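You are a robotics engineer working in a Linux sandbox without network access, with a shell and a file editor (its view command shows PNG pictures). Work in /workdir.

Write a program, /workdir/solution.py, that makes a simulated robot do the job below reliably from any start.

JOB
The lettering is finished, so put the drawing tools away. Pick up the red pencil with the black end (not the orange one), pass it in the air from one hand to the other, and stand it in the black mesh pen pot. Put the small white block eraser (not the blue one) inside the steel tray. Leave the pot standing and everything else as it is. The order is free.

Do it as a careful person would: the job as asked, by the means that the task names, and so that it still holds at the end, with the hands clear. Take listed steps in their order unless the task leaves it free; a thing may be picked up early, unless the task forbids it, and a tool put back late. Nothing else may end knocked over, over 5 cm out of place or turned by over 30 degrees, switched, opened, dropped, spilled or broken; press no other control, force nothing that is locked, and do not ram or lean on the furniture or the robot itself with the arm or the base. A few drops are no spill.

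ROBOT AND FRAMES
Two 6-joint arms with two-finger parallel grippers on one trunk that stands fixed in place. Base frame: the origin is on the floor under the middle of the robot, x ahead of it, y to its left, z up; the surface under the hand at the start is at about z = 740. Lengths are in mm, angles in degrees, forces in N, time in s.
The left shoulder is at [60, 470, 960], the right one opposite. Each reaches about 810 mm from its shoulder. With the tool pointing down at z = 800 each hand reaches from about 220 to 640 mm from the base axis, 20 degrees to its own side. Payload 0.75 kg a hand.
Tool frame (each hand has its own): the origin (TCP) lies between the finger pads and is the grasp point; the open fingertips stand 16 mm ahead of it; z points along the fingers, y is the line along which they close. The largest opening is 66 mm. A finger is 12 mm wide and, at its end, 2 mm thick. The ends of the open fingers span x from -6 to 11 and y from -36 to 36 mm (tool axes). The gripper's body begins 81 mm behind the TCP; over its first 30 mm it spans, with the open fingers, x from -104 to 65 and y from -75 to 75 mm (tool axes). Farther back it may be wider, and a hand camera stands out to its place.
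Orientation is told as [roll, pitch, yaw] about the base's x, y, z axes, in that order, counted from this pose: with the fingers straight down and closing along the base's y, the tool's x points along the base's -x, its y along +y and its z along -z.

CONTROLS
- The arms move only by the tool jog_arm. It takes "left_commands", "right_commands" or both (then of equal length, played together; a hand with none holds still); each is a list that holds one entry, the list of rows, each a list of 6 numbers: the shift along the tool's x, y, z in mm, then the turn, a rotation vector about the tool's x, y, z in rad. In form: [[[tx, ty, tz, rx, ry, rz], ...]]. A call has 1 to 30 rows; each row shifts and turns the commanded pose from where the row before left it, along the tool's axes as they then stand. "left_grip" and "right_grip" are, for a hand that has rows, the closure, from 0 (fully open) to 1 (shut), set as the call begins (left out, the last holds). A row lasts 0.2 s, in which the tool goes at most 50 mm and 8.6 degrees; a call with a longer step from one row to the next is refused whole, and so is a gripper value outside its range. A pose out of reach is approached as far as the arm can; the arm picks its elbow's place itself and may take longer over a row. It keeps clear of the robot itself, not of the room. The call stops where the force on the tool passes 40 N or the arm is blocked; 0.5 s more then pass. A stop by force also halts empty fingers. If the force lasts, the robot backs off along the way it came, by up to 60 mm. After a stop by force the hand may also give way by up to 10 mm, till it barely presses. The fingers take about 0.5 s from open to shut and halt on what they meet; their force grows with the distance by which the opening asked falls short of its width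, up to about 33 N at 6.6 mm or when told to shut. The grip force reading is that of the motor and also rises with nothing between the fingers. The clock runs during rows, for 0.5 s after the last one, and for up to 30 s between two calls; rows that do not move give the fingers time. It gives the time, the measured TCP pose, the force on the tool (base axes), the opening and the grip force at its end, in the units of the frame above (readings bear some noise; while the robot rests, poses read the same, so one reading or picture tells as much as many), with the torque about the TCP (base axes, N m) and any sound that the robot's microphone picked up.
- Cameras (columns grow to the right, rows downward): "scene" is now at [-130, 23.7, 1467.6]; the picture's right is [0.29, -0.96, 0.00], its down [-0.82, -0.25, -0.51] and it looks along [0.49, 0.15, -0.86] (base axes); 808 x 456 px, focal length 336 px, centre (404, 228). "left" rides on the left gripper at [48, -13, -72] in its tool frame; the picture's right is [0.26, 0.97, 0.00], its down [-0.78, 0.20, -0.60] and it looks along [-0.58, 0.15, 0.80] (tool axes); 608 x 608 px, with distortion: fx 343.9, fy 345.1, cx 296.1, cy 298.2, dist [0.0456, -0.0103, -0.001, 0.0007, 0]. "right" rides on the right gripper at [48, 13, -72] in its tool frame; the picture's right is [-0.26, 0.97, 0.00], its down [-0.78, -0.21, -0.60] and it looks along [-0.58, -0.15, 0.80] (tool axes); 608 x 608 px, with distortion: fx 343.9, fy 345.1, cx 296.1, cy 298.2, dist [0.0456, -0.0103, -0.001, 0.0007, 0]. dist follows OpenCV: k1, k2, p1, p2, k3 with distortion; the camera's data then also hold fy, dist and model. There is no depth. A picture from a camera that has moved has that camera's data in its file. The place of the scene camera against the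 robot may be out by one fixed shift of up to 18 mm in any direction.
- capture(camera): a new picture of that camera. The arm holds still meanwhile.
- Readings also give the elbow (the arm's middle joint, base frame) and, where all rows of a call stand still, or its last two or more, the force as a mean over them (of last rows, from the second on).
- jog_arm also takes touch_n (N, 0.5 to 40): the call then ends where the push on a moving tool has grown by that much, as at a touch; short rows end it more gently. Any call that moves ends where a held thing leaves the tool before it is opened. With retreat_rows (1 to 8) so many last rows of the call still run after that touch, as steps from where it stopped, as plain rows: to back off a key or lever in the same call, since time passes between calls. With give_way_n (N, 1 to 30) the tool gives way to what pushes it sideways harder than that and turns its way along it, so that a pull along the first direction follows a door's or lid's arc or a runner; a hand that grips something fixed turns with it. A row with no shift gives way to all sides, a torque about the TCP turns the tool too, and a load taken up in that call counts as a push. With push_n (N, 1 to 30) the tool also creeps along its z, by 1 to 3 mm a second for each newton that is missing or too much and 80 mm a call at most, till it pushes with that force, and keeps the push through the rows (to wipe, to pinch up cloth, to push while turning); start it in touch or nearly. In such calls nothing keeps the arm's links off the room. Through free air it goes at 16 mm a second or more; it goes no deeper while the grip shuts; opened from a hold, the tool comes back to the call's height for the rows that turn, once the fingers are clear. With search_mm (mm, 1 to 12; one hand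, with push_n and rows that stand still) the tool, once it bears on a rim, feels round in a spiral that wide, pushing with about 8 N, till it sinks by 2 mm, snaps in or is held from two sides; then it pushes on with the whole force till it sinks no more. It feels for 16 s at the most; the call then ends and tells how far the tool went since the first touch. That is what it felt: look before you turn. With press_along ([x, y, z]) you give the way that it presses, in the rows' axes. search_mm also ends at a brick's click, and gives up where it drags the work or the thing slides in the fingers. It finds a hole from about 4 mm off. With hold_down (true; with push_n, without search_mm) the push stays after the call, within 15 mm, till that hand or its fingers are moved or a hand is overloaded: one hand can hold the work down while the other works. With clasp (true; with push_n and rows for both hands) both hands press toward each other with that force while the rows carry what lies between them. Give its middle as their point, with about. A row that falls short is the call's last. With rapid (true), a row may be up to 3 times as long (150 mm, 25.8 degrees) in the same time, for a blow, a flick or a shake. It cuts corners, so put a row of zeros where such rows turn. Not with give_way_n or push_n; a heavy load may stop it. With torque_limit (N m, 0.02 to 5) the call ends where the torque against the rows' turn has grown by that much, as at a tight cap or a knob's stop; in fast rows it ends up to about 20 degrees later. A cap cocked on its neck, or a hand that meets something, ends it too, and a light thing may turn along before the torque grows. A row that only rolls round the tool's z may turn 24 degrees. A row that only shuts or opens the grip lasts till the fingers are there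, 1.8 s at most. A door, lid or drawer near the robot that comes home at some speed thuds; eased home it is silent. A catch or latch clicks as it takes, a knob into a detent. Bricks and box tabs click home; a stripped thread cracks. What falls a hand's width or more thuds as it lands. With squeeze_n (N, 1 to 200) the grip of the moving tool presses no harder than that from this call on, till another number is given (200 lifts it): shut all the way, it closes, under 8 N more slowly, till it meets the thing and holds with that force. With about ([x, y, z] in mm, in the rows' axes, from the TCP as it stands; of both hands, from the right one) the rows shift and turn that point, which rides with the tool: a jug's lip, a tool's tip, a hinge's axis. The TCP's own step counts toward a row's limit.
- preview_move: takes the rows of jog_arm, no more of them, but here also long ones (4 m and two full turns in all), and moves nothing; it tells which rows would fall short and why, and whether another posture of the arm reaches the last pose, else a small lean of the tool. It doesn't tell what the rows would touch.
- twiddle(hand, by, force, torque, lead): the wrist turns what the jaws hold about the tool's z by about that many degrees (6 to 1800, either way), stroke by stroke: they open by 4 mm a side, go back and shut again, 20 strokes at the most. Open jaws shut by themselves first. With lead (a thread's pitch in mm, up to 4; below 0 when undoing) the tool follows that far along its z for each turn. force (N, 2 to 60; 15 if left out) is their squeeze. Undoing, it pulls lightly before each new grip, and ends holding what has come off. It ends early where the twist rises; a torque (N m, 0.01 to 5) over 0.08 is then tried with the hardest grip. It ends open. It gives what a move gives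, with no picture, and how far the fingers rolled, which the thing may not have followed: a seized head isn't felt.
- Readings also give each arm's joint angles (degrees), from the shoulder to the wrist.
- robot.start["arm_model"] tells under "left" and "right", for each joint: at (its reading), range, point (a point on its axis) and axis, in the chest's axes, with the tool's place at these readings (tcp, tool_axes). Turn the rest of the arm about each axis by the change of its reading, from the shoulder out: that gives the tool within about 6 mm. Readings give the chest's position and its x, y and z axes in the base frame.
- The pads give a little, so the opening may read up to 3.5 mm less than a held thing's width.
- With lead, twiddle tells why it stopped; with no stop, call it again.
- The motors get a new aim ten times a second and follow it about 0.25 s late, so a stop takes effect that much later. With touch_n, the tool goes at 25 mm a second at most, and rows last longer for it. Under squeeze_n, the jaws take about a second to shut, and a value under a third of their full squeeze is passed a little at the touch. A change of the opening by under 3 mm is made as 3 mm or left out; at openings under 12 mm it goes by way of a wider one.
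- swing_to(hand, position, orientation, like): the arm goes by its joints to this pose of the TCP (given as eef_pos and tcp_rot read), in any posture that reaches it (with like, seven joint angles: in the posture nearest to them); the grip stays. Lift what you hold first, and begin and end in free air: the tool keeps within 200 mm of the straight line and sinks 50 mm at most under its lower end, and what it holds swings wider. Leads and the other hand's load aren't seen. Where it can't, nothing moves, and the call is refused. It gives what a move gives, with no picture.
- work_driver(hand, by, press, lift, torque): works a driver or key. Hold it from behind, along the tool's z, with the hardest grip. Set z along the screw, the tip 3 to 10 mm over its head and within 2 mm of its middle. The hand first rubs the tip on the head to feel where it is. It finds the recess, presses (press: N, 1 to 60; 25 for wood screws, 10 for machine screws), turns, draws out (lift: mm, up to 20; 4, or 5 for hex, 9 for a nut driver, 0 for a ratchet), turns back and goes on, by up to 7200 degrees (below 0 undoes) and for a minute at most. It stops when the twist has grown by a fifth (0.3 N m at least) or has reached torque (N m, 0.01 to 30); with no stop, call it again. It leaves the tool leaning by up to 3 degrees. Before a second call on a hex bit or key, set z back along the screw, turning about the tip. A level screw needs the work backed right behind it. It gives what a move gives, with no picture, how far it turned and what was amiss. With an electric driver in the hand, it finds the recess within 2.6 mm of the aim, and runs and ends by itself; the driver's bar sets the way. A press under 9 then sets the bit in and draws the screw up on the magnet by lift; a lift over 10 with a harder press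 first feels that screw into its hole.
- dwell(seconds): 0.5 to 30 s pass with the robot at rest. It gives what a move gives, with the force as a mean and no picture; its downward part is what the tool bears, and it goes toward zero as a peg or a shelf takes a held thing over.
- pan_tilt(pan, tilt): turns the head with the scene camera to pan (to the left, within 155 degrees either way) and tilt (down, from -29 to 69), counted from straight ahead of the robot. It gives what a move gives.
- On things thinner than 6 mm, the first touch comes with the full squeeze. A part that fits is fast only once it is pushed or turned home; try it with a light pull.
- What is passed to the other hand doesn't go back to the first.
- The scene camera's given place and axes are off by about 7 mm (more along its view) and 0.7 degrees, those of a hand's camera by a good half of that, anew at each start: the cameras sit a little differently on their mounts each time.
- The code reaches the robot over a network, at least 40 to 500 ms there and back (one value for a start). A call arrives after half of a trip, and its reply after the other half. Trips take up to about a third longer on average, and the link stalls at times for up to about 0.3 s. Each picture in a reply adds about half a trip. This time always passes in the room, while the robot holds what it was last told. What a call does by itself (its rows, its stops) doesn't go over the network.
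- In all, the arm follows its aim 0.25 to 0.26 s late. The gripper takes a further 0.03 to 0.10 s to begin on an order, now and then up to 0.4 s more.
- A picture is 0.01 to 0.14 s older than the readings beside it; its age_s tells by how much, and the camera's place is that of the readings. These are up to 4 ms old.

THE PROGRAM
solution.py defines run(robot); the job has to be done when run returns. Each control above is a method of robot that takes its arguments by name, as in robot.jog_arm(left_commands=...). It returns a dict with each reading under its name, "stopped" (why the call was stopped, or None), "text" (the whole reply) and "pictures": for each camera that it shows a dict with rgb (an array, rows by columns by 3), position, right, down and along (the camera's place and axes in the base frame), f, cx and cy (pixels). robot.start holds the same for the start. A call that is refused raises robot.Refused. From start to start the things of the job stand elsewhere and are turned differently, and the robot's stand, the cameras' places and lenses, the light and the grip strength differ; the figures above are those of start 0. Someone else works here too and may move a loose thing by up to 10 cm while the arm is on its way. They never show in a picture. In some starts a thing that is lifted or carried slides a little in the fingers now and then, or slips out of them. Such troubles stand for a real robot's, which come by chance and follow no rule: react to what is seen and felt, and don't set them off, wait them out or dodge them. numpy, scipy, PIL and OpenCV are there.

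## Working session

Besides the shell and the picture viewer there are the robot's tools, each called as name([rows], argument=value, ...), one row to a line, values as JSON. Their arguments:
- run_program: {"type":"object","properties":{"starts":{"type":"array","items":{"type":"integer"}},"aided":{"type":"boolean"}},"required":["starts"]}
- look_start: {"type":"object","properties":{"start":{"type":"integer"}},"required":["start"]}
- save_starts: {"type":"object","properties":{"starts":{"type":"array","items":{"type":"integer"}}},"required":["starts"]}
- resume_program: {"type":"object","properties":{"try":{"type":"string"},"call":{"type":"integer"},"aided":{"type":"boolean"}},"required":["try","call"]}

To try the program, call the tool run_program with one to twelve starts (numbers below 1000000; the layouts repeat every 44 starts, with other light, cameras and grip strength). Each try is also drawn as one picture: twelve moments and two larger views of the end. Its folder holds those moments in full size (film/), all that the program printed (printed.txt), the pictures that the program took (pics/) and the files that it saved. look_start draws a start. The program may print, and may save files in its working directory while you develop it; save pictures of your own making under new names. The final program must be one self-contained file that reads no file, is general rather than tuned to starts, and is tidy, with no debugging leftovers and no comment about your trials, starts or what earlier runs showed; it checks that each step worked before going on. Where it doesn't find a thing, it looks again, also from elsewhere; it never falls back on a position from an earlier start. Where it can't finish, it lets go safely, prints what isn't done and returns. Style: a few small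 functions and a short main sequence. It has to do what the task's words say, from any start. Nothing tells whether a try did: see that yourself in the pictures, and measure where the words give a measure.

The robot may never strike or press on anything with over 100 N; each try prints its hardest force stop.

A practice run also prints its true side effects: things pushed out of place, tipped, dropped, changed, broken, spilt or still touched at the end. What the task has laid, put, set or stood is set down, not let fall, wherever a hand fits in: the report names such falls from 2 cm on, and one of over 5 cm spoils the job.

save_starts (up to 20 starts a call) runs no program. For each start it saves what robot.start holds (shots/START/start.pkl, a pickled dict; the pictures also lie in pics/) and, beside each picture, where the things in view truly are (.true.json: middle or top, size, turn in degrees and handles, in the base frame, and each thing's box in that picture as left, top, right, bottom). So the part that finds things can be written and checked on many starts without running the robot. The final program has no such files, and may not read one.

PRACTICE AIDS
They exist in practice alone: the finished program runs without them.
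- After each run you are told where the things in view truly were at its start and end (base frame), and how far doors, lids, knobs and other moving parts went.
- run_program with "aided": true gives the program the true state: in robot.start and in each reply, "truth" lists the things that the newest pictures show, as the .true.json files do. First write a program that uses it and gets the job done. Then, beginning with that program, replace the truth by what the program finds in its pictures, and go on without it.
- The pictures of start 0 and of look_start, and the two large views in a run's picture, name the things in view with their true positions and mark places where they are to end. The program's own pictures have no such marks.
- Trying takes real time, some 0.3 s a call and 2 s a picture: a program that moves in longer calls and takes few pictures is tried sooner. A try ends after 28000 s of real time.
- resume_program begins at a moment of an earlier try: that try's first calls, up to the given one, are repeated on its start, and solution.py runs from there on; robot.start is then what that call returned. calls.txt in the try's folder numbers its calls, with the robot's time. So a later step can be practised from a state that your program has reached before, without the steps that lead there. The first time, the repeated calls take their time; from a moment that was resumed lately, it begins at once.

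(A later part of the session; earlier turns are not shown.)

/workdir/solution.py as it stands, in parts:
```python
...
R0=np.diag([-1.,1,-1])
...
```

View /workdir/runs/003_start0/film.png

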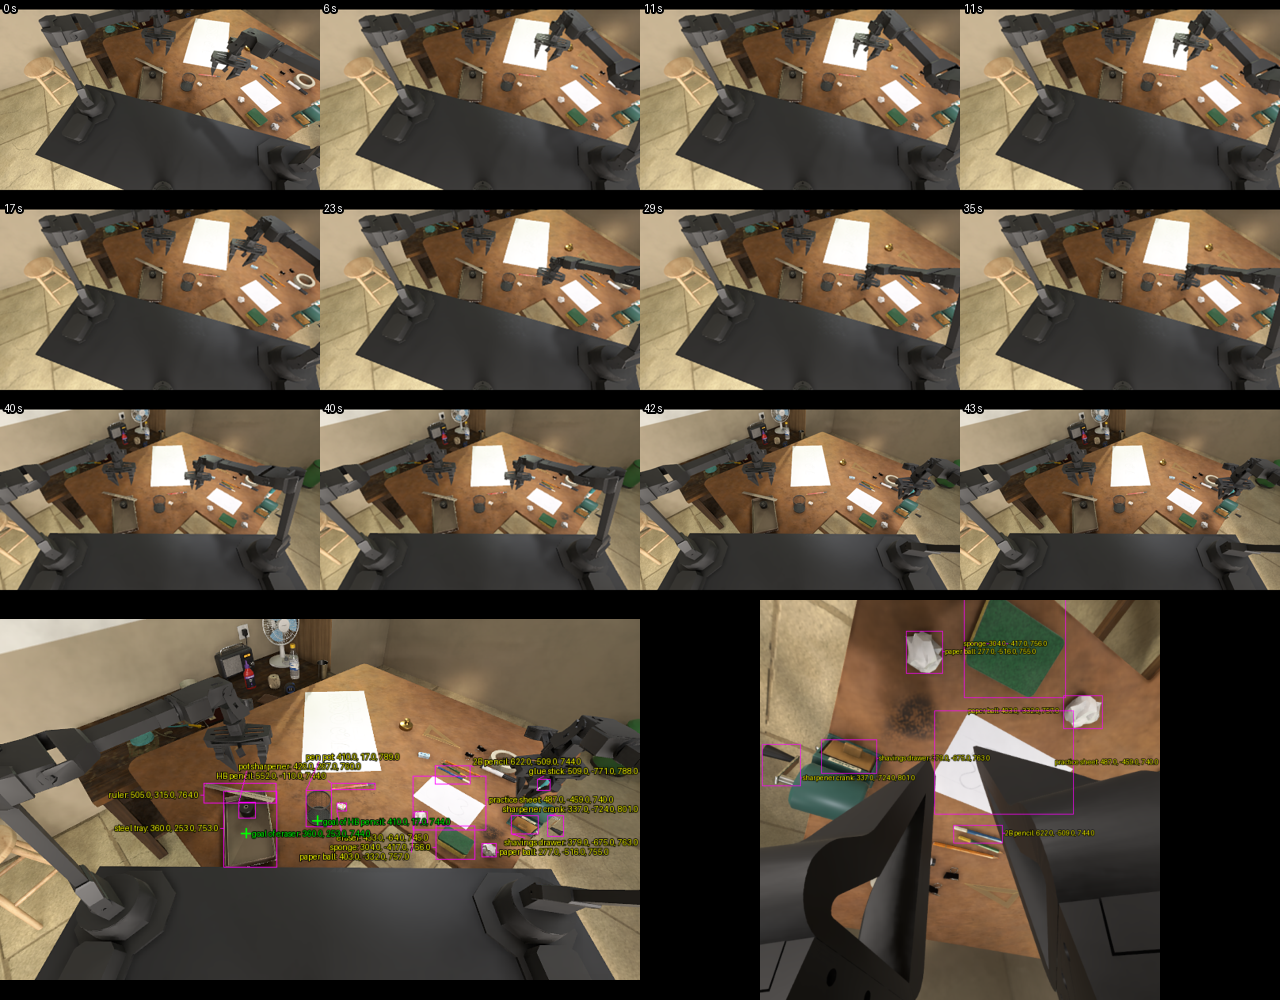

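```bash
cd /workdir; python3 - <<'E'
import cv2,numpy as np
ims=[cv2.imread(f'runs/003_start0/pics/{n}_right.png') for n in ['021','023','026','030']]
cv2.imwrite('view/a.png',np.vstack([np.hstack(ims[:2]),np.hstack(ims[2:])]))
im=cv2.imread('runs/003_start0/pics/042_scene.png')
cv2.imwrite('view/b.png',cv2.resize(im[40:330,230:720],None,fx=3,fy=3,interpolation=cv2.INTER_CUBIC))
E
```

```text
(no output)
```

View /workdir/view/a.png

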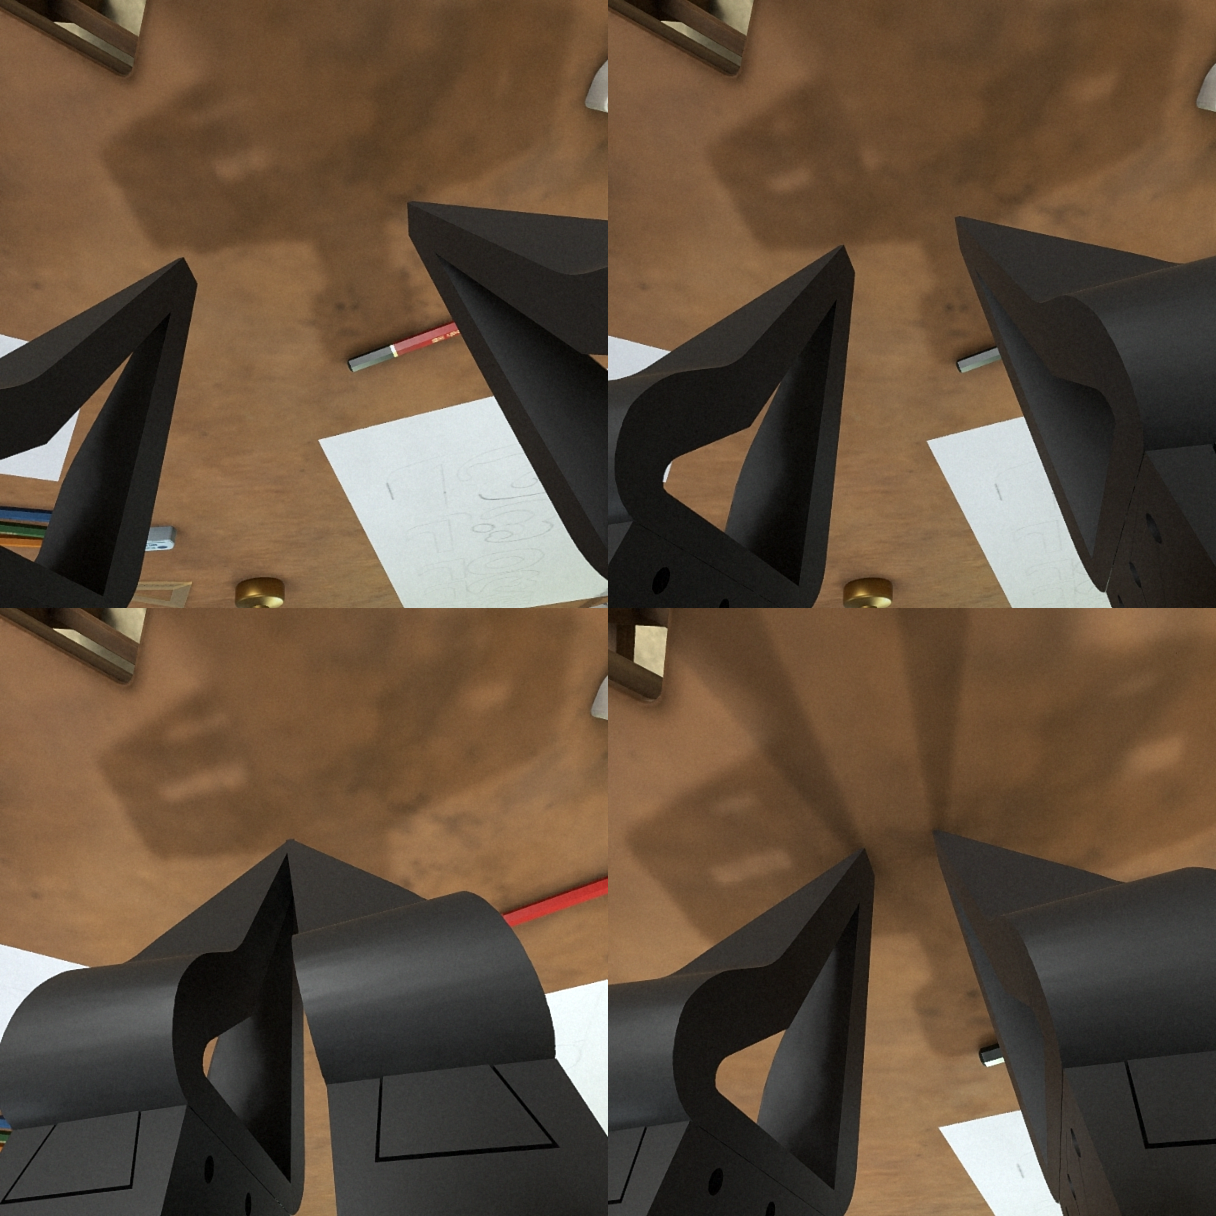

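View /workdir/view/b.png

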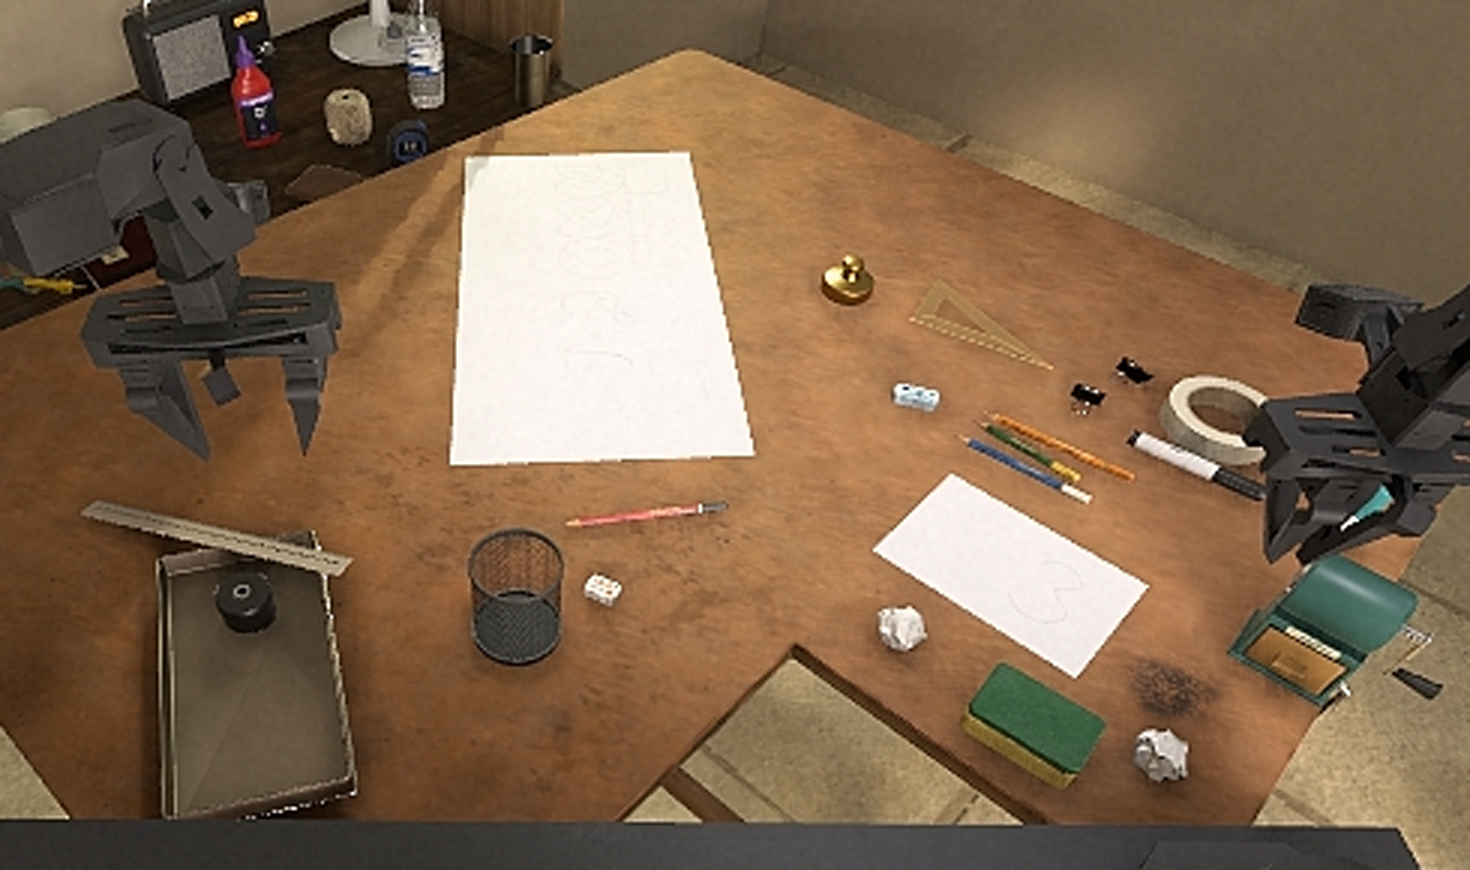

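```bash
cd /workdir; cat > dev/pnp.py <<'E'
import pickle, json, numpy as np, cv2
from scipy.spatial.transform import Rotation as Rot
from scipy.optimize import least_squares
def camR(p): 
    R=np.array([p['right'],p['down'],p['along']],float).T
    u,_,v=np.linalg.svd(R); return u@v
def proj(p,X,R=None,t=None):
    R=camR(p) if R is None else R; t=np.array(p['position']) if t is None else t
    q=(X-t)@R
    K=np.array([[p['f'],0,p['cx']],[0,p.get('fy',p['f']),p['cy']],[0,0,1]])
    return cv2.projectPoints(q.reshape(-1,1,3),np.zeros(3),np.zeros(3),K,np.array(p.get('dist',np.zeros(5)),float))[0].reshape(-1,2)
def shape(t):
    n=t['name']
    if 'centre' not in t or 'size' not in t or 'box' not in t or t.get('tilt',0)>1: return None
    c=np.array(t['centre']); s=np.array(t['size'])/2; a=np.radians(t['yaw']); z0,z1=t['foot_top_z']
    Rz=np.array([[np.cos(a),-np.sin(a),0],[np.sin(a),np.cos(a),0],[0,0,1]])
    if n in('pen pot','pot sharpener','masking tape'):
        th=np.linspace(0,6.283,48)
        r0=s[0] if n!='pen pot' else s[0]
        return np.array([[c[0]+r*np.cos(x),c[1]+r*np.sin(x),z] for x in th for r,z in((r0,z0),(s[0],z1))])
    if n in('eraser','HB pencil','steel tray','2B pencil','4B pencil','colour pencil','marker pen'):
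        P=np.array([[i*s[0],j*s[1],0] for i in(-1,1) for j in(-1,1)])@Rz.T+c
        return np.vstack([np.c_[P[:,:2],[z]*4] for z in(z0,z1)])
def fit(p,things,verbose=False):
    H,W=p['rgb'].shape[:2]; R0=camR(p); t0=np.array(p['position'])
    S=[(shape(t),t['box'],t['name']) for t in things if shape(t) is not None]
    for t in things:
        if 'corners' in t and 'box' in t and t['name'] in('practice sheet',): S.append((np.array(t['corners']),t['box'],t['name']))
        if t['name']=='paper ball' and 'box' in t:
            d=np.random.RandomState(0).randn(200,3); d/=np.linalg.norm(d,axis=1)[:,None]
            S.append((np.array(t['centre'])+19.5*d,t['box'],t['name']))
    def res(x,reg=True):
        R=Rot.from_rotvec(x[:3]).as_matrix()@R0; out=[]
        for X,b,n in S:
            u=proj(p,X,R,t0+x[3:]); m=np.r_[u.min(0),u.max(0)]
            ok=min(b[:2])>0 and b[2]<W and b[3]<H
            if ok: out+=list((m-b)*(0.4 if n=='paper ball' else 1))
        return np.r_[out,x[3:]/30,x[:3]*3] if reg else np.array(out)
    r=least_squares(res,np.zeros(6),loss='soft_l1',x_scale=[.01]*3+[3]*3)
    e=res(r.x,False)
    return r.x,len(e)//4,np.median(np.abs(e)) if len(e) else 0
if __name__=='__main__':
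  np.set_printoptions(precision=1,suppress=True,linewidth=150)
  for c in['scene','right','left']:
    print(c)
    for i in range(0,32,1 if c!='left' else 2):
        s=pickle.load(open(f'shots/{i}/start.pkl','rb')); p=s['pictures'][c]
        th=json.load(open(f'shots/{i}/pics/000_{c}.true.json'))['things']
        x,n,e=fit(p,th)
        if n<3: continue
        R=Rot.from_rotvec(x[:3]).as_matrix()
        extra=''
        if c!='scene':
            tcp=np.array(s[c+'_eef_pos']); extra=R@(tcp-p['position'])+p['position']+x[3:]-tcp
        else:
            X=np.array([[450.,-50,740]]); u=proj(p,X,R@camR(p),p['position']+x[3:])[0]
            d=camR(p)@np.array([(u[0]-p['cx'])/p['f'],(u[1]-p['cy'])/p['f'],1]); extra=p['position']+d*(740-p['position'][2])/d[2]-X[0]
        print(i,n,round(e,1),np.degrees(x[:3]),x[3:],extra)
E
python3 dev/pnp.py
```

```text
scene
0 6 0.4 [0.3 0.7 0.4] [-19.2  -0.3  19.1] [19.2 -7.3  0. ]
1 6 0.4 [0.  0.3 0.2] [-5.8 -6.   1.8] [9.7 3.4 0. ]
2 8 0.3 [ 0.4 -0.2 -0.3] [-4.5 -8.6 -5.3] [5.1 5.8 0. ]
3 8 0.3 [-0.4 -0.8  0.4] [-10.7  -1.3   4.4] [-9.8  3.   0. ]
4 7 0.4 [ 0.1 -0.6 -0.4] [-10.4  -8.3  14.2] [-13.7  13.4   0. ]
5 8 0.3 [-0.2  0.2 -0.1] [-18.9 -13.4  11. ] [14.1 17.4  0. ]
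6 6 0.5 [ 0.1 -1.5  0.3] [-25.9  18.2   6.2] [ -9.9 -19.8   0. ]
7 8 0.4 [0.2 0.  0.4] [-16.7  -6.1  -1.8] [18.1 -0.6  0. ]
8 6 0.3 [-0.3  0.2 -1.4] [ 8.4 26.3  5.6] [-6.2 -8.2  0. ]
9 8 0.4 [-0.4 -0.6 -0.4] [ 1.6 -8.6  1. ] [-14.1  18.9   0. ]
10 8 0.5 [-0.1  0.6 -0.1] [  3.9 -16.    7.2] [ 3.4 18.5  0. ]
11 8 0.3 [ 0.3 -0.7 -0.2] [-6.5 10.   6.6] [-12.7 -10.4   0. ]
12 9 0.4 [-0.4 -0.8  0.3] [-14.   -2.3   0.9] [-4.1  4.8  0. ]
13 9 0.4 [-0.1 -0.8 -0.5] [-12.   13.8   8.4] [-10.7  -5.1   0. ]
14 7 0.5 [ 0.4 -0.9  0.2] [-12.8  20.   -6.8] [  0.4 -26.6  -0. ]
15 8 0.4 [ 0.2 -0.8 -0.1] [-22.9   1.    3.8] [ 3.9 -1.3  0. ]
16 8 0.3 [-0.   0.  -0.1] [-13.6   3.4   3.9] [11.2 -1.6  0. ]
17 8 0.3 [-0.7  0.2  0.4] [-5.1  7.6  6.7] [ 2.6 -2.3  0. ]
18 6 0.2 [-0.6 -0.5  0. ] [-14.1  19.1  10.5] [-4.9 -9.7  0. ]
19 8 0.3 [-0.5  0.   0.5] [ 1.4 -8.1 -0.8] [-1.3  9.1 -0. ]
20 8 0.4 [-0.2 -0.4 -0.1] [  0.1 -12.5   0.6] [-9.8 16.2  0. ]
21 9 0.5 [ 0.5 -1.   0.5] [-13.5  -1.5   4.3] [-10.1  -9.5   0. ]
22 9 0.4 [ 0.6 -0.8  0.5] [-12.3   0.5  -4.7] [ -0.2 -13.1   0. ]
23 7 0.3 [-0.8 -0.2  0.6] [-23.8   6.7  19.2] [ 1.9 -1.1  0. ]
24 6 0.5 [-0.2 -0.1  0. ] [-0.7  5.4 22.7] [-17.7  -1.3   0. ]
25 11 0.6 [0.9 0.3 0.6] [-0.4  6.1 12.5] [ -2.5 -21.9   0. ]
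26 7 0.4 [-0.1 -0.9 -0.7] [ 4.1  7.3 11.8] [-29.5   1.9   0. ]
27 8 0.2 [-0.8 -0.9 -0.2] [-20.9 -11.8  11.7] [-6.2 25.   0. ]
28 8 0.4 [ 0.2 -0.6 -0.2] [ -8.6 -12.    6.2] [-7.3 13.   0. ]
29 8 0.4 [ 0.  -0.8  0.2] [ 5.2  4.4 16.8] [-33.4  -4.4   0. ]
30 9 0.4 [ 0.6 -0.3  0.3] [ 6.9 -8.8 -3.6] [-9.8 -2.3  0. ]
31 6 0.3 [-0.5  0.2 -0.3] [14.1 -0.7  5.8] [-15.1  10.7   0. ]
right
0 4 0.7 [ 7.5  8.1 -0.5] [ 42.8 -25.1  21.9] [ 32.  -15.5  14.6]
1 3 0.4 [-2.9 -2.6  1. ] [ -0.6   3.2 -11.9] [ 2.8  0.5 -9. ]
2 3 1.1 [ 0.8 -3.6  3.2] [-24.   -9.8  -7.7] [-19.   -6.   -4.7]
3 5 1.1 [1.7 2.5 3.5] [10.3 -6.5  5.8] [ 7.9 -1.5  3.4]
4 3 0.3 [ 1.3 -0.5  2.4] [-5.7 -8.  -6.8] [-4.6 -4.3 -6.6]
6 4 1.3 [-3.7 -2.4 -3.6] [10.5 20.8 -5.3] [12.4 13.2 -2.1]
8 3 0.7 [-3.   1.7 -2.2] [ 6.8 -1.1 -7.4] [ 4.  -6.7 -7.9]
9 4 0.7 [-0.5 -1.9 -0.8] [-5.   0.4 -3.3] [-2.8 -0.9 -1.6]
11 4 0.8 [ 2.   0.8 -2.7] [-3.6 -0.9  5.8] [-5.3 -0.6  4.6]
13 6 1.3 [-0.   3.  -5.5] [0.7 5.2 8.2] [-4.6  0.8  5.8]
14 3 0.4 [ 0.3 -0.6 -0.4] [ -2.8  -9.  -13.5] [ -2.2  -8.9 -13.1]
15 4 1.0 [ 2.3  1.7 -0.1] [ -4.5 -13.   13.5] [ -6.6 -10.1  11.6]
16 5 1.3 [ 2.1  3.  -2.4] [ 3.8  1.3 -9.7] [ -0.7   2.  -12.6]
17 4 0.7 [1.9 1.  1.5] [ 2.  -1.3  2.5] [1.1 2.4 1.4]
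18 4 0.9 [-0.  -3.9 -1.7] [ -1.5 -11.2  -3. ] [  2.9 -12.7   0.5]
22 3 1.1 [ 1.8 -2.9 -1. ] [-15.   -8.3 -14.1] [-11.6  -7.  -12. ]
23 3 0.7 [ 5.4 -3.1  1.9] [-13.4 -45.4 -17.2] [ -9.3 -37.  -15.2]
25 6 2.3 [-1.3 -2.3  4.2] [ 0.3 -0.8 11.9] [ 4.1  1.3 14.2]
26 4 1.0 [ 2.1 -1.6  0.6] [ -3.5 -10.1  -9.7] [-1.4 -7.  -8.8]
27 4 0.7 [-0.2 -3.2  3.1] [-9. -4. -1.] [-4.4 -1.6  1.8]
28 3 0.9 [ 4.1 -4.5  0.5] [-18.7 -27.6  -8.1] [-13.  -22.   -4.9]
29 3 0.9 [ 4.1 -0.9 -1.2] [-13.9 -13.1   0.8] [-13.   -8.8   0.7]
30 4 3.9 [-8.2 -4.  -0.8] [-11.1  45.4  -3.6] [-6.5 34.7  2.6]
31 3 0.7 [ 2.3  2.4 -3.1] [-10.6  10.5   1.2] [-14.5  11.   -1.3]
left
14 3 2.2 [-15.  -12.8  -6.2] [-104.4   91.9  -39.3] [-89.  68. -27.]
16 3 1.1 [-4.6 -0.9 -0.3] [-17.7  22.6   3. ] [-16.5  16.4   2.9]
```

```bash
cd /workdir; cat > dev/base.py <<'E'
import numpy as np, cv2, pickle
from scipy.spatial.transform import Rotation as Rot
UP=np.array([0,0,1.])
DOWN=np.diag([-1.,1,-1])
SIDE={'left':1,'right':-1}
UPPER,FORE,HAND,CRANK=305.9,300.,199.7,11.3
def unit(v): return np.asarray(v,float)/np.linalg.norm(v)
def turn(axis,deg): return Rot.from_rotvec(unit(axis)*np.radians(deg)).as_matrix()
def heading(deg): return np.array([np.cos(np.radians(deg)),np.sin(np.radians(deg)),0])
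def shoulder(h): return np.array([60.,470*SIDE[h],960])
def frame(z,x):
    z=unit(z); y=unit(np.cross(z,x)); return np.c_[np.cross(y,z),y,z]
def joints(h,p,R):
    w=p-HAND*R[:,2]-shoulder(h); D=np.linalg.norm(w)
    if D>UPPER+FORE-1: return None,D
    az=np.arctan2(w[1],w[0]); line=np.arctan2(np.hypot(w[0],w[1]),w[2])
    up=line-np.arccos((UPPER**2+D*D-FORE**2)/(2*UPPER*D)); fo=line+np.arccos((FORE**2+D*D-UPPER**2)/(2*FORE*D))
    f=np.array([np.sin(fo)*np.cos(az),np.sin(fo)*np.sin(az),np.cos(fo)]); a=np.array([-np.sin(az),np.cos(az),0]); n=np.cross(a,f)
    z=R[:,2]; j5=np.arctan(-(z@a)/(z@n+1e-9))
    a2=a*np.cos(j5)+n*np.sin(j5); n2=np.cross(a2,f)
    j6=np.arctan2(z@n2,z@f); j7=np.arctan2(R[:,0]@a2,R[:,0]@np.cross(a2,z))
    s=-SIDE[h]
    q=np.degrees([s*az,up,0,fo-up,s*j5,j6,s*j7])+[0,-CRANK,0,CRANK,0,0,0]
    return q,D
def pose(r,h):
    return np.array(r[h+'_eef_pos'],float), Rot.from_euler('xyz',r[h+'_tcp_rot'],degrees=True).as_matrix()@DOWN
def rpy(R): return Rot.from_matrix(R@DOWN).as_euler('xyz',degrees=True)
def rows(p0,R0,p1,R1,step=30,deg=6):
    w=Rot.from_matrix(R0.T@R1).as_rotvec(); d=p1-p0
    n=int(max(1,np.ceil(np.linalg.norm(d)/step),np.ceil(np.degrees(np.linalg.norm(w))/deg)))
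    return [list(map(float,np.r_[(R0@Rot.from_rotvec(w*k/n).as_matrix()).T@d/n,w/n])) for k in range(n)]
class B:
    def __init__(s,robot): s.robot=robot; s.r=robot.start; s.log=[]
    def show(s,tag,h):
        r=s.r; print(tag,h,'t',r.get('time'),r[h+'_eef_pos'],r[h+'_tcp_rot'],'q',r[h+'_joint angles'],'F',r[h+'_contact_force'],'gap',r[h+'_finger_gap'],r[h+'_grip_force'],'stop',r['stopped'])
    def pose(s,h): return pose(s.r,h)
    def jog(s,h,rw,grip=None,**k):
        if grip is not None: k[h+'_grip']=grip
        for i in range(0,len(rw),30):
            s.r=s.robot.jog_arm(**{h+'_commands':[rw[i:i+30]]},**k)
    def move(s,h,p,R=None,step=30,**k):
        p0,R0=s.pose(h); s.jog(h,rows(p0,R0,np.array(p,float),R0 if R is None else R,step),**k); s.show('move',h)
    def swing(s,h,p,R):
        q,D=joints(h,np.array(p,float),R)
        s.r=s.robot.swing_to(hand=h,position=list(map(float,p)),orientation=list(map(float,rpy(R))),like=list(map(float,q))); s.show('swing %s D%.0f'%(np.round(q),D),h)
    def grip(s,h,g,**k): s.jog(h,[[0]*6],grip=g,**k); s.show('grip',h)
    def cap(s,c,tag=''):
        r=s.robot.capture(camera=c); p=r['pictures'][c]
        s.log.append(dict(tag=tag,cam=c,pic=p,r={k:v for k,v in s.r.items() if k not in('pictures','text')},truth=r.get('truth')))
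        return p
    def save(s): pickle.dump(s.log,open('log.pkl','wb'))
E
python3 - <<'E'
import sys; sys.path.insert(0,'/workdir/dev')
from base import *
for i in (0,10):
    s=pickle.load(open(f'/workdir/shots/{i}/start.pkl','rb'))
    for h in SIDE: print(np.round(joints(h,*pose(s,h))[0],1),s[h+'_joint angles'])
E
cat dev/base.py > solution.py; cat >> solution.py <<'E'
def run(robot):
    b=B(robot)
    b.r=robot.pan_tilt(pan=0,tilt=48)
    for h in SIDE: b.swing(h,[280,420*SIDE[h],980],frame(-UP,-heading(-10*SIDE[h])))
    b.cap('scene','park')
    b.swing('right',[420,-60,1000],frame(heading(75),-UP))
    b.swing('left',[420,160,1000],frame(heading(-75),-UP))
    b.cap('scene','face'); b.cap('left','face'); b.cap('right','face')
    # right hand pointing down, seen from the side by the left camera
    b.swing('left',[420,240,900],frame(heading(-85)-0.3*UP,-UP))
    b.swing('right',[420,-20,950],frame(-UP,[-1,0,0]))
    b.cap('left','side'); b.cap('scene','side')
    b.swing('right',[420,-20,950],frame(-UP,[0,-1,0]))
    b.cap('left','front'); b.cap('scene','front')
    b.grip('right',0.7); b.cap('left','front shut')
    b.swing('left',[420,160,1060],frame(heading(-75),-UP))
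    b.swing('right',[420,0,1000],frame(heading(75),-UP))
    b.grip('right',0.9)
    b.move('left',[420,60,1060]); b.cap('left','near')
    b.move('left',[420,0,1060]); b.cap('left','at'); b.cap('scene','at'); b.cap('right','at')
    b.save()
E
```

```text
[41.3 10.4  0.  82.4 -0.  87.9 41.3] [41.3, 10.5, 0.0, 82.2, 0.0, 88.0, 41.2]
[51.9 16.8  0.  78.3  0.1 85.6 51.8] [51.9, 16.8, 0.0, 78.3, 0.0, 85.6, 51.8]
[42.6 16.1  0.  84.7  0.  79.9 42.6] [42.6, 16.2, 0.0, 84.6, 0.0, 79.9, 42.5]
[-45.9   2.8   0.   97.1   0.   82.2 -45.9] [-45.9, 2.9, 0.0, 97.0, -0.1, 82.2, -45.9]
```

run_program(starts=[0], aided=true)

```text
start 0: the program crashed; ended at 17 s after 10 calls; force stops 0; side effects: none; picture: runs/004_start0/film.png
truly, at the start (base frame, mm): HB pencil middle [552.0, -110.0, 744.0], turned -81.0 degrees; pen pot top [410.0, 17.0, 744.0], turned -149.0 degrees; eraser middle [453.0, -64.0, 745.0], turned 61.0 degrees; steel tray top [360.0, 253.0, 744.0], turned -166.0 degrees; pen pot middle [410.0, 17.0, 789.0], turned -149.0 degrees; pot sharpener middle [426.0, 267.0, 760.0], turned -135.0 degrees; steel tray middle [360.0, 253.0, 753.0], turned -166.0 degrees; ruler middle [505.0, 315.0, 764.0], turned -112.0 degrees; paper ball middle [403.0, -332.0, 757.0]; sponge middle [304.0, -417.0, 756.0]
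truly, at the end (base frame, mm): HB pencil middle [552.0, -110.0, 744.0], turned -81.0 degrees; pen pot top [410.0, 17.0, 744.0], turned -149.0 degrees; eraser middle [453.0, -64.0, 745.0], turned 61.0 degrees; steel tray top [360.0, 253.0, 744.0], turned -166.0 degrees; pot sharpener middle [426.0, 267.0, 760.0], turned -135.0 degrees; steel tray middle [360.0, 253.0, 753.0], turned -166.0 degrees; ruler middle [505.0, 315.0, 764.0], turned -112.0 degrees; pen pot middle [410.0, 17.0, 789.0], turned -149.0 degrees; paper ball middle [403.0, -332.0, 757.0]; sponge middle [304.0, -417.0, 756.0]
truly, parts that move: shavings drawer slides from 0 (shut) to 46 (open) mm: 0 at the start, 0 to 0 on the way, 0 at the end; sharpener crank turns from 0 (shut) to 360 (open) degrees: 0 at the start, 0 to 0 on the way, 0 at the end
swing [ 13. -23.   0. 129.   0.  75.   3.] D315 left t 3.4 [280.0, 418.9, 975.7] [0.1, 1.6, -10.1] q [13.1, -21.9, 0.0, 128.3, 0.0, 75.2, 3.0] F [9.6, -2.7, 3.4] gap 65.9 0.0 stop None
swing [ 13. -23.   0. 129.   0.  75.   3.] D315 right t 5.4 [280.7, -419.0, 975.9] [-0.1, 1.3, 9.9] q [13.0, -21.9, 0.0, 128.4, 0.0, 74.9, 3.0] F [12.5, 4.5, 4.4] gap 65.9 0.1 stop None
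solution.py:57: UserWarning: Gimbal lock detected. Setting third angle to zero since it is not possible to uniquely determine all angles.
  b.swing('right',[420,-60,1000],frame(heading(75),-UP))
swing [ 35.  22.   0. 114.  49. -58.  32.] D379 right t 9.5 [417.3, -61.4, 991.7] [31.3, -88.7, 43.8] q [35.2, 22.4, 0.0, 114.5, -49.6, -57.4, 32.0] F [-12.2, -7.6, 3.7] gap 65.9 0.1 stop None
solution.py:58: UserWarning: Gimbal lock detected. Setting third angle to zero since it is not possible to uniquely determine all angles.
  b.swing('left',[420,160,1000],frame(heading(-75),-UP))
swing [ 21.  16.   0. 125.  61. -68.  34.] D332 left t 13.4 [417.1, 159.8, 994.2] [-28.1, -89.0, -46.8] q [21.0, 16.0, 0.0, 125.4, -60.8, -67.7, 33.4] F [-10.9, 2.7, 4.1] gap 65.9 0.0 stop None
swing [  7.  25.   0. 122.  90. -70.  35.] D346 left t 16.5 [416.8, 239.2, 896.6] [-1.2, -72.8, -83.9] q [6.8, 24.8, 0.0, 122.2, -90.0, -69.3, 35.1] F [-10.9, -0.9, 4.3] gap 65.9 0.0 stop None
Traceback (most recent call last):
  File "solution.py", line 62, in run
    b.swing('right',[420,-20,950],frame(-UP,[-1,0,0]))
    ~~~~~~~^^^^^^^^^^^^^^^^^^^^^^^^^^^^^^^^^^^^^^^^^^^
  File "solution.py", line 45, in swing
    s.r=s.robot.swing_to(hand=h,position=list(map(float,p)),orientation=list(map(float,rpy(R))),like=list(map(float,q))); s.show('swing %s D%.0f'%(np.round(q),D),h)
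                                                                                                          ~~~^^^^^^^^^
TypeError: 'NoneType' object is not iterable
```

```bash
cd /workdir; python3 - <<'E'
s=open('dev/base.py').read()
s=s.replace("fo-up,s*j5,j6","fo-up,-s*j5,j6")
s=s.replace("def rpy(R): return Rot.from_matrix(R@DOWN).as_euler('xyz',degrees=True)","""def rpy(R):
    M=R@DOWN; yaw=np.arctan2(M[1,0],M[0,0]); N=turn(UP,-np.degrees(yaw))@M
    return np.degrees([np.arctan2(-N[1,2],N[1,1]),np.arctan2(-N[2,0],N[0,0]),yaw])""")
open('dev/base.py','w').write(s)
E
cat dev/base.py > solution.py; cat >> solution.py <<'E'
def run(robot):
    b=B(robot)
    b.r=robot.pan_tilt(pan=0,tilt=48)
    for h in SIDE: b.swing(h,[280,420*SIDE[h],980],frame(-UP,-heading(-10*SIDE[h])))
    b.cap('scene','park')
    b.swing('left',[380,200,930],frame(heading(-80)-0.3*UP,-UP))
    b.swing('right',[380,-80,930],frame(-UP,[-1,0,0]))
    b.cap('left','side'); b.cap('scene','side')
    b.swing('right',[380,-80,930],frame(-UP,[0,1,0]))
    b.cap('left','front'); b.cap('scene','front')
    b.grip('right',0.7); b.cap('left','front shut')
    b.swing('left',[420,160,1060],frame(heading(-75),-UP))
    b.swing('right',[420,0,1000],frame(heading(75),-UP))
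    b.grip('right',0.9)
    b.move('left',[420,60,1060]); b.cap('left','near')
    b.move('left',[420,0,1060]); b.cap('left','at'); b.cap('scene','at'); b.cap('right','at')
    b.save()
E
```

```text
(no output)
```

run_program(starts=[0], aided=true)

```text
start 0: the program ran to its end; ended at 29 s after 22 calls; force stops 0; side effects: none; picture: runs/005_start0/film.png
truly, at the start (base frame, mm): HB pencil middle [552.0, -110.0, 744.0], turned -81.0 degrees; pen pot top [410.0, 17.0, 744.0], turned -149.0 degrees; eraser middle [453.0, -64.0, 745.0], turned 61.0 degrees; steel tray top [360.0, 253.0, 744.0], turned -166.0 degrees; pen pot middle [410.0, 17.0, 789.0], turned -149.0 degrees; pot sharpener middle [426.0, 267.0, 760.0], turned -135.0 degrees; steel tray middle [360.0, 253.0, 753.0], turned -166.0 degrees; ruler middle [505.0, 315.0, 764.0], turned -112.0 degrees; paper ball middle [403.0, -332.0, 757.0]; sponge middle [304.0, -417.0, 756.0]
truly, at the end (base frame, mm): HB pencil middle [552.0, -110.0, 744.0], turned -81.0 degrees; pen pot top [410.0, 17.0, 744.0], turned -149.0 degrees; eraser middle [453.0, -64.0, 745.0], turned 61.0 degrees; steel tray top [360.0, 253.0, 744.0], turned -166.0 degrees; pen pot middle [410.0, 17.0, 789.0], turned -149.0 degrees; pot sharpener middle [426.0, 267.0, 760.0], turned -135.0 degrees; steel tray middle [360.0, 253.0, 753.0], turned -166.0 degrees; paper ball middle [403.0, -332.0, 757.0]; ruler middle [505.0, 315.0, 764.0], turned -112.0 degrees
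truly, parts that move: shavings drawer slides from 0 (shut) to 46 (open) mm: 0 at the start, 0 to 0 on the way, 0 at the end; sharpener crank turns from 0 (shut) to 360 (open) degrees: 0 at the start, 0 to 0 on the way, 0 at the end
swing [ 13. -23.   0. 129.   0.  75.   3.] D315 left t 3.4 [280.0, 418.9, 975.7] [0.1, 1.6, -10.1] q [13.1, -21.9, 0.0, 128.3, 0.0, 75.2, 3.0] F [9.6, -2.7, 3.4] gap 65.9 0.0 stop None
swing [ 13. -23.   0. 129.   0.  75.   3.] D315 right t 5.4 [280.6, -419.4, 976.4] [-0.1, 1.3, 9.9] q [12.9, -22.0, 0.0, 128.3, 0.0, 75.0, 3.0] F [12.4, 4.4, 4.7] gap 65.9 0.1 stop None
swing [ 16.  14.   0. 132. -78. -62.  35.] D299 left t 9.6 [377.0, 200.4, 925.6] [-1.5, -72.7, -78.4] q [16.1, 14.2, 0.0, 132.7, -77.6, -61.3, 34.4] F [-9.7, 0.8, 3.4] gap 65.9 0.0 stop None
swing [51. 32.  0. 68.  0. 80. 51.] D532 right t 11.8 [379.2, -83.9, 923.6] [-0.6, 0.4, 0.2] q [50.4, 32.0, 0.0, 69.4, 0.0, 79.4, 50.2] F [-13.2, -17.5, -3.5] gap 65.9 0.0 stop None
swing [ 51.  32.   0.  68.   0.  80. 141.] D532 right t 14.9 [377.8, -82.3, 923.4] [-0.8, -0.8, -89.4] q [50.6, 32.5, 0.0, 68.8, 0.1, 79.9, 139.9] F [-10.1, -11.2, -1.0] gap 65.9 0.1 stop None
grip right t 17.1 [378.7, -81.3, 923.0] [-0.6, -0.6, -90.0] q [50.6, 32.5, 0.0, 68.7, 0.1, 79.6, 140.5] F [-4.1, -5.7, -0.9] gap 20.1 0.1 stop None
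swing [ 21.   7.   0. 122. -65. -63.  45.] D345 left t 18.9 [421.1, 161.7, 1037.8] [-38.2, -87.0, -36.8] q [20.5, 9.3, 0.0, 122.7, -66.3, -62.6, 44.7] F [0.9, 0.0, -8.5] gap 65.9 0.0 stop None
swing [ 42.  27.   0. 104. -44. -51.  32.] D416 right t 22.5 [419.9, 1.2, 996.7] [15.8, -89.4, 59.3] q [42.1, 27.5, 0.0, 104.2, -44.7, -50.7, 31.8] F [2.6, 4.3, 5.9] gap 20.1 0.1 stop None
grip right t 23.7 [419.8, 1.0, 996.2] [-1.9, -89.4, 77.0] q [42.0, 27.5, 0.0, 104.3, -44.8, -50.7, 31.6] F [2.7, 1.9, 5.4] gap 6.5 0.1 stop None
move left t 25.4 [415.0, 61.9, 1073.1] [-15.7, -89.2, -59.4] q [35.3, 12.2, 0.0, 111.1, -57.4, -49.5, 45.0] F [-9.0, 8.2, 1.3] gap 65.9 0.0 stop None
move left t 27.3 [421.3, 0.9, 1060.6] [-30.4, -89.0, -44.6] q [41.7, 20.2, 0.0, 101.4, -52.4, -44.0, 42.9] F [-9.3, 10.4, 1.4] gap 65.9 0.2 stop None
```

```bash
cd /workdir; python3 - <<'E'
import pickle,cv2,numpy as np
L=pickle.load(open('runs/005_start0/log.pkl','rb'))
ims=[]
for e in L:
    im=e['pic']['rgb'][:,:,::-1].copy()
    if e['cam']=='scene':
        if e['tag']!='at': continue
        im=cv2.resize(im[0:304,250:554],(608,608),interpolation=cv2.INTER_CUBIC)
    im=(255*(im/255.)**0.7).astype(np.uint8)
    cv2.putText(im,e['cam']+' '+e['tag'],(5,25),0,0.8,(0,255,255),2); ims.append(im)
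ims=[ims[i] for i in (0,1,2,3,4,5)]
cv2.imwrite('view/a.png',np.vstack([np.hstack(ims[:3]),np.hstack(ims[3:6])]))
E
```

```text
(no output)
```

View /workdir/view/a.png

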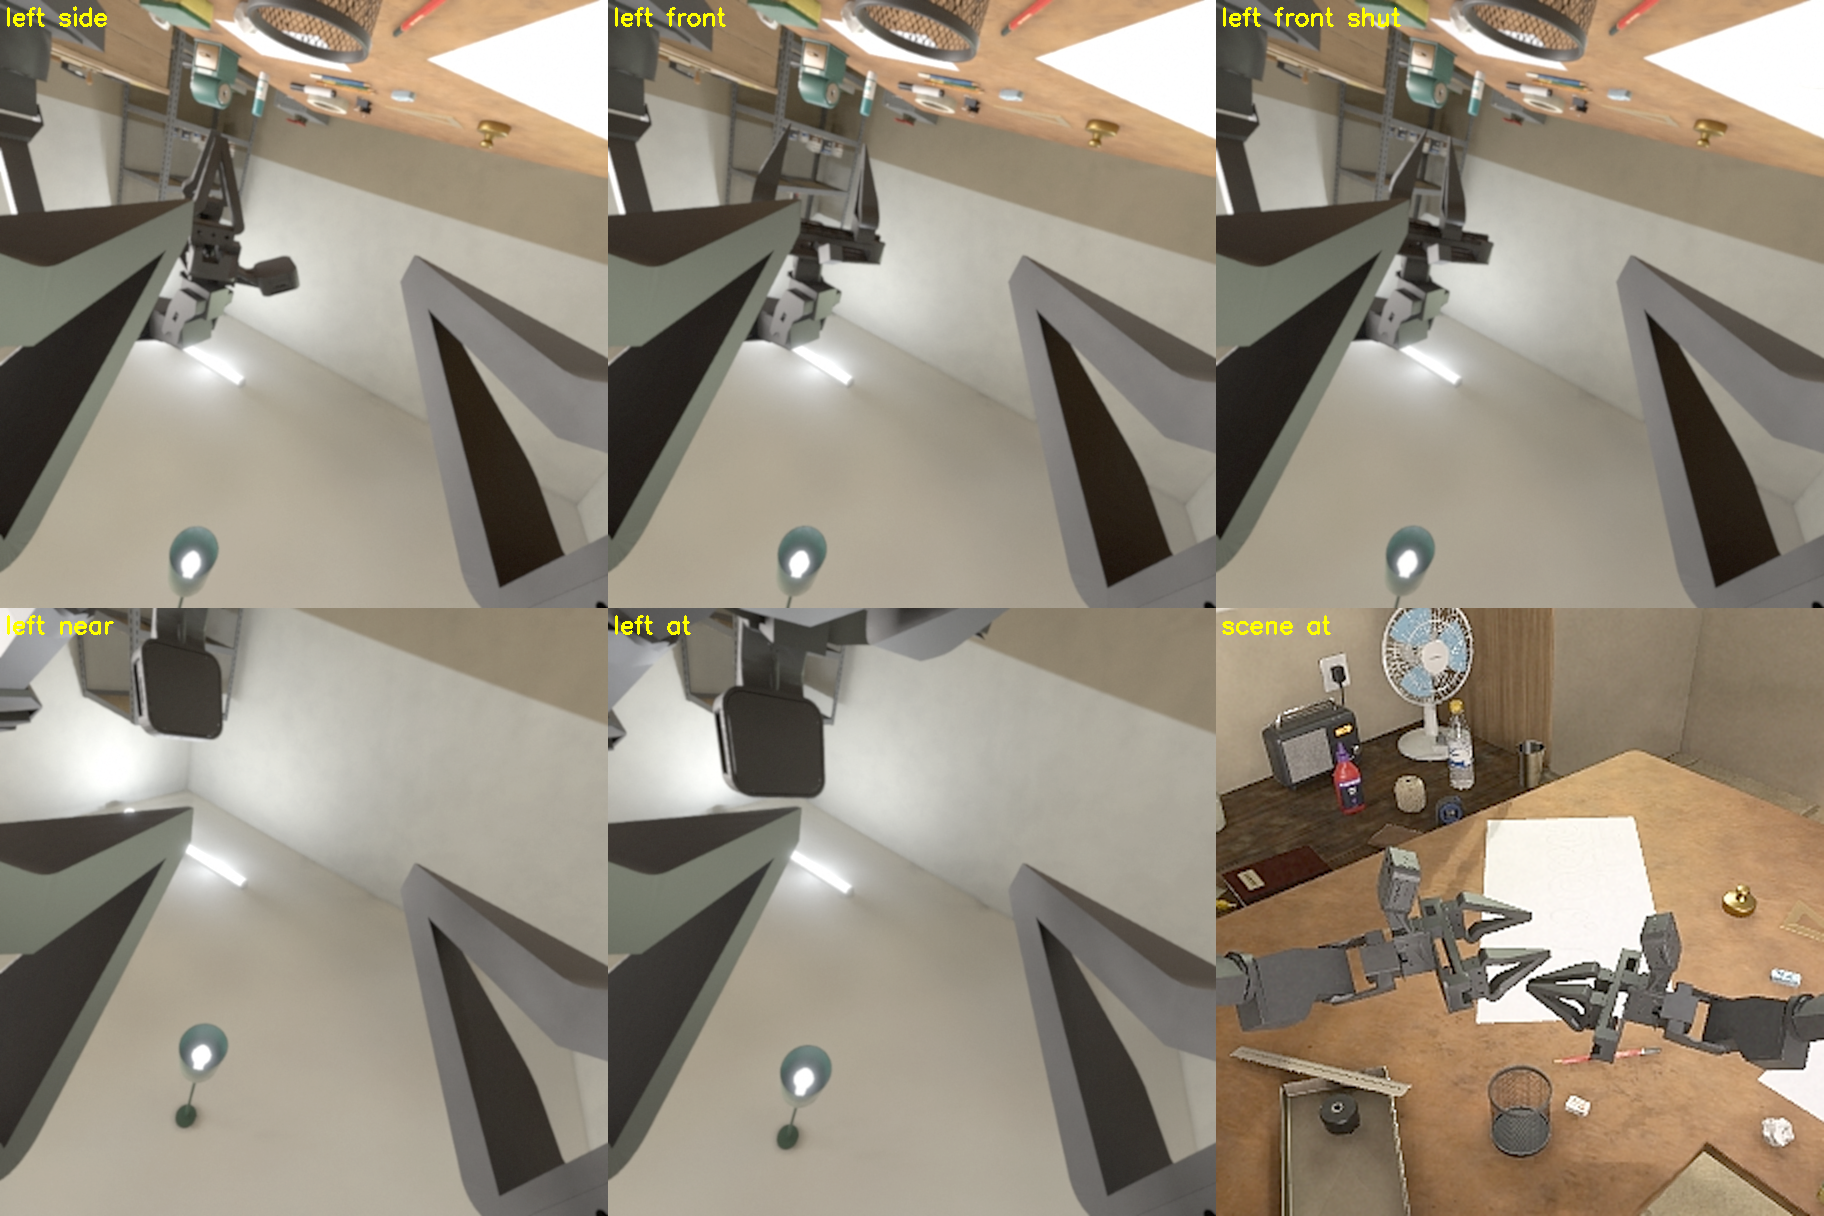

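```bash
cd /workdir; python3 - <<'E'
import pickle,cv2,numpy as np,sys
sys.path.insert(0,'dev')
from base import *
from pnp import proj
L=pickle.load(open('runs/005_start0/log.pkl','rb'))
out=[]
for e in L:
    if e['cam']=='left' and e['tag'] in('side','front','front shut'):
        p,R=pose(e['r'],'right')
        ax=0 if e['tag']=='side' else 1
        a,z=np.meshgrid(np.arange(-130,130,0.5),np.arange(-260,60,0.5))
        X=p+a[...,None]*R[:,ax]+z[...,None]*R[:,2]
        u=proj(e['pic'],X.reshape(-1,3)).reshape(*a.shape,2).astype(np.float32)
        im=cv2.remap(e['pic']['rgb'][:,:,::-1].copy(),u[...,0],u[...,1],cv2.INTER_CUBIC)
        im=(255*(im/255.)**0.7).astype(np.uint8)
        for k in range(-120,130,20):
            cv2.line(im,((k+130)*2,0),((k+130)*2,8),(0,255,0)); cv2.putText(im,str(k),((k+130)*2-10,20),0,0.35,(0,255,0))
            for m in range(-240,60,20): cv2.circle(im,((k+130)*2,(m+260)*2),1,(0,255,0))
        for m in range(-240,60,20): cv2.putText(im,str(m),(0,(m+260)*2),0,0.35,(0,255,0))
        out.append(im)
cv2.imwrite('view/a.png',np.hstack(out))
E
```

```text
(no output)
```

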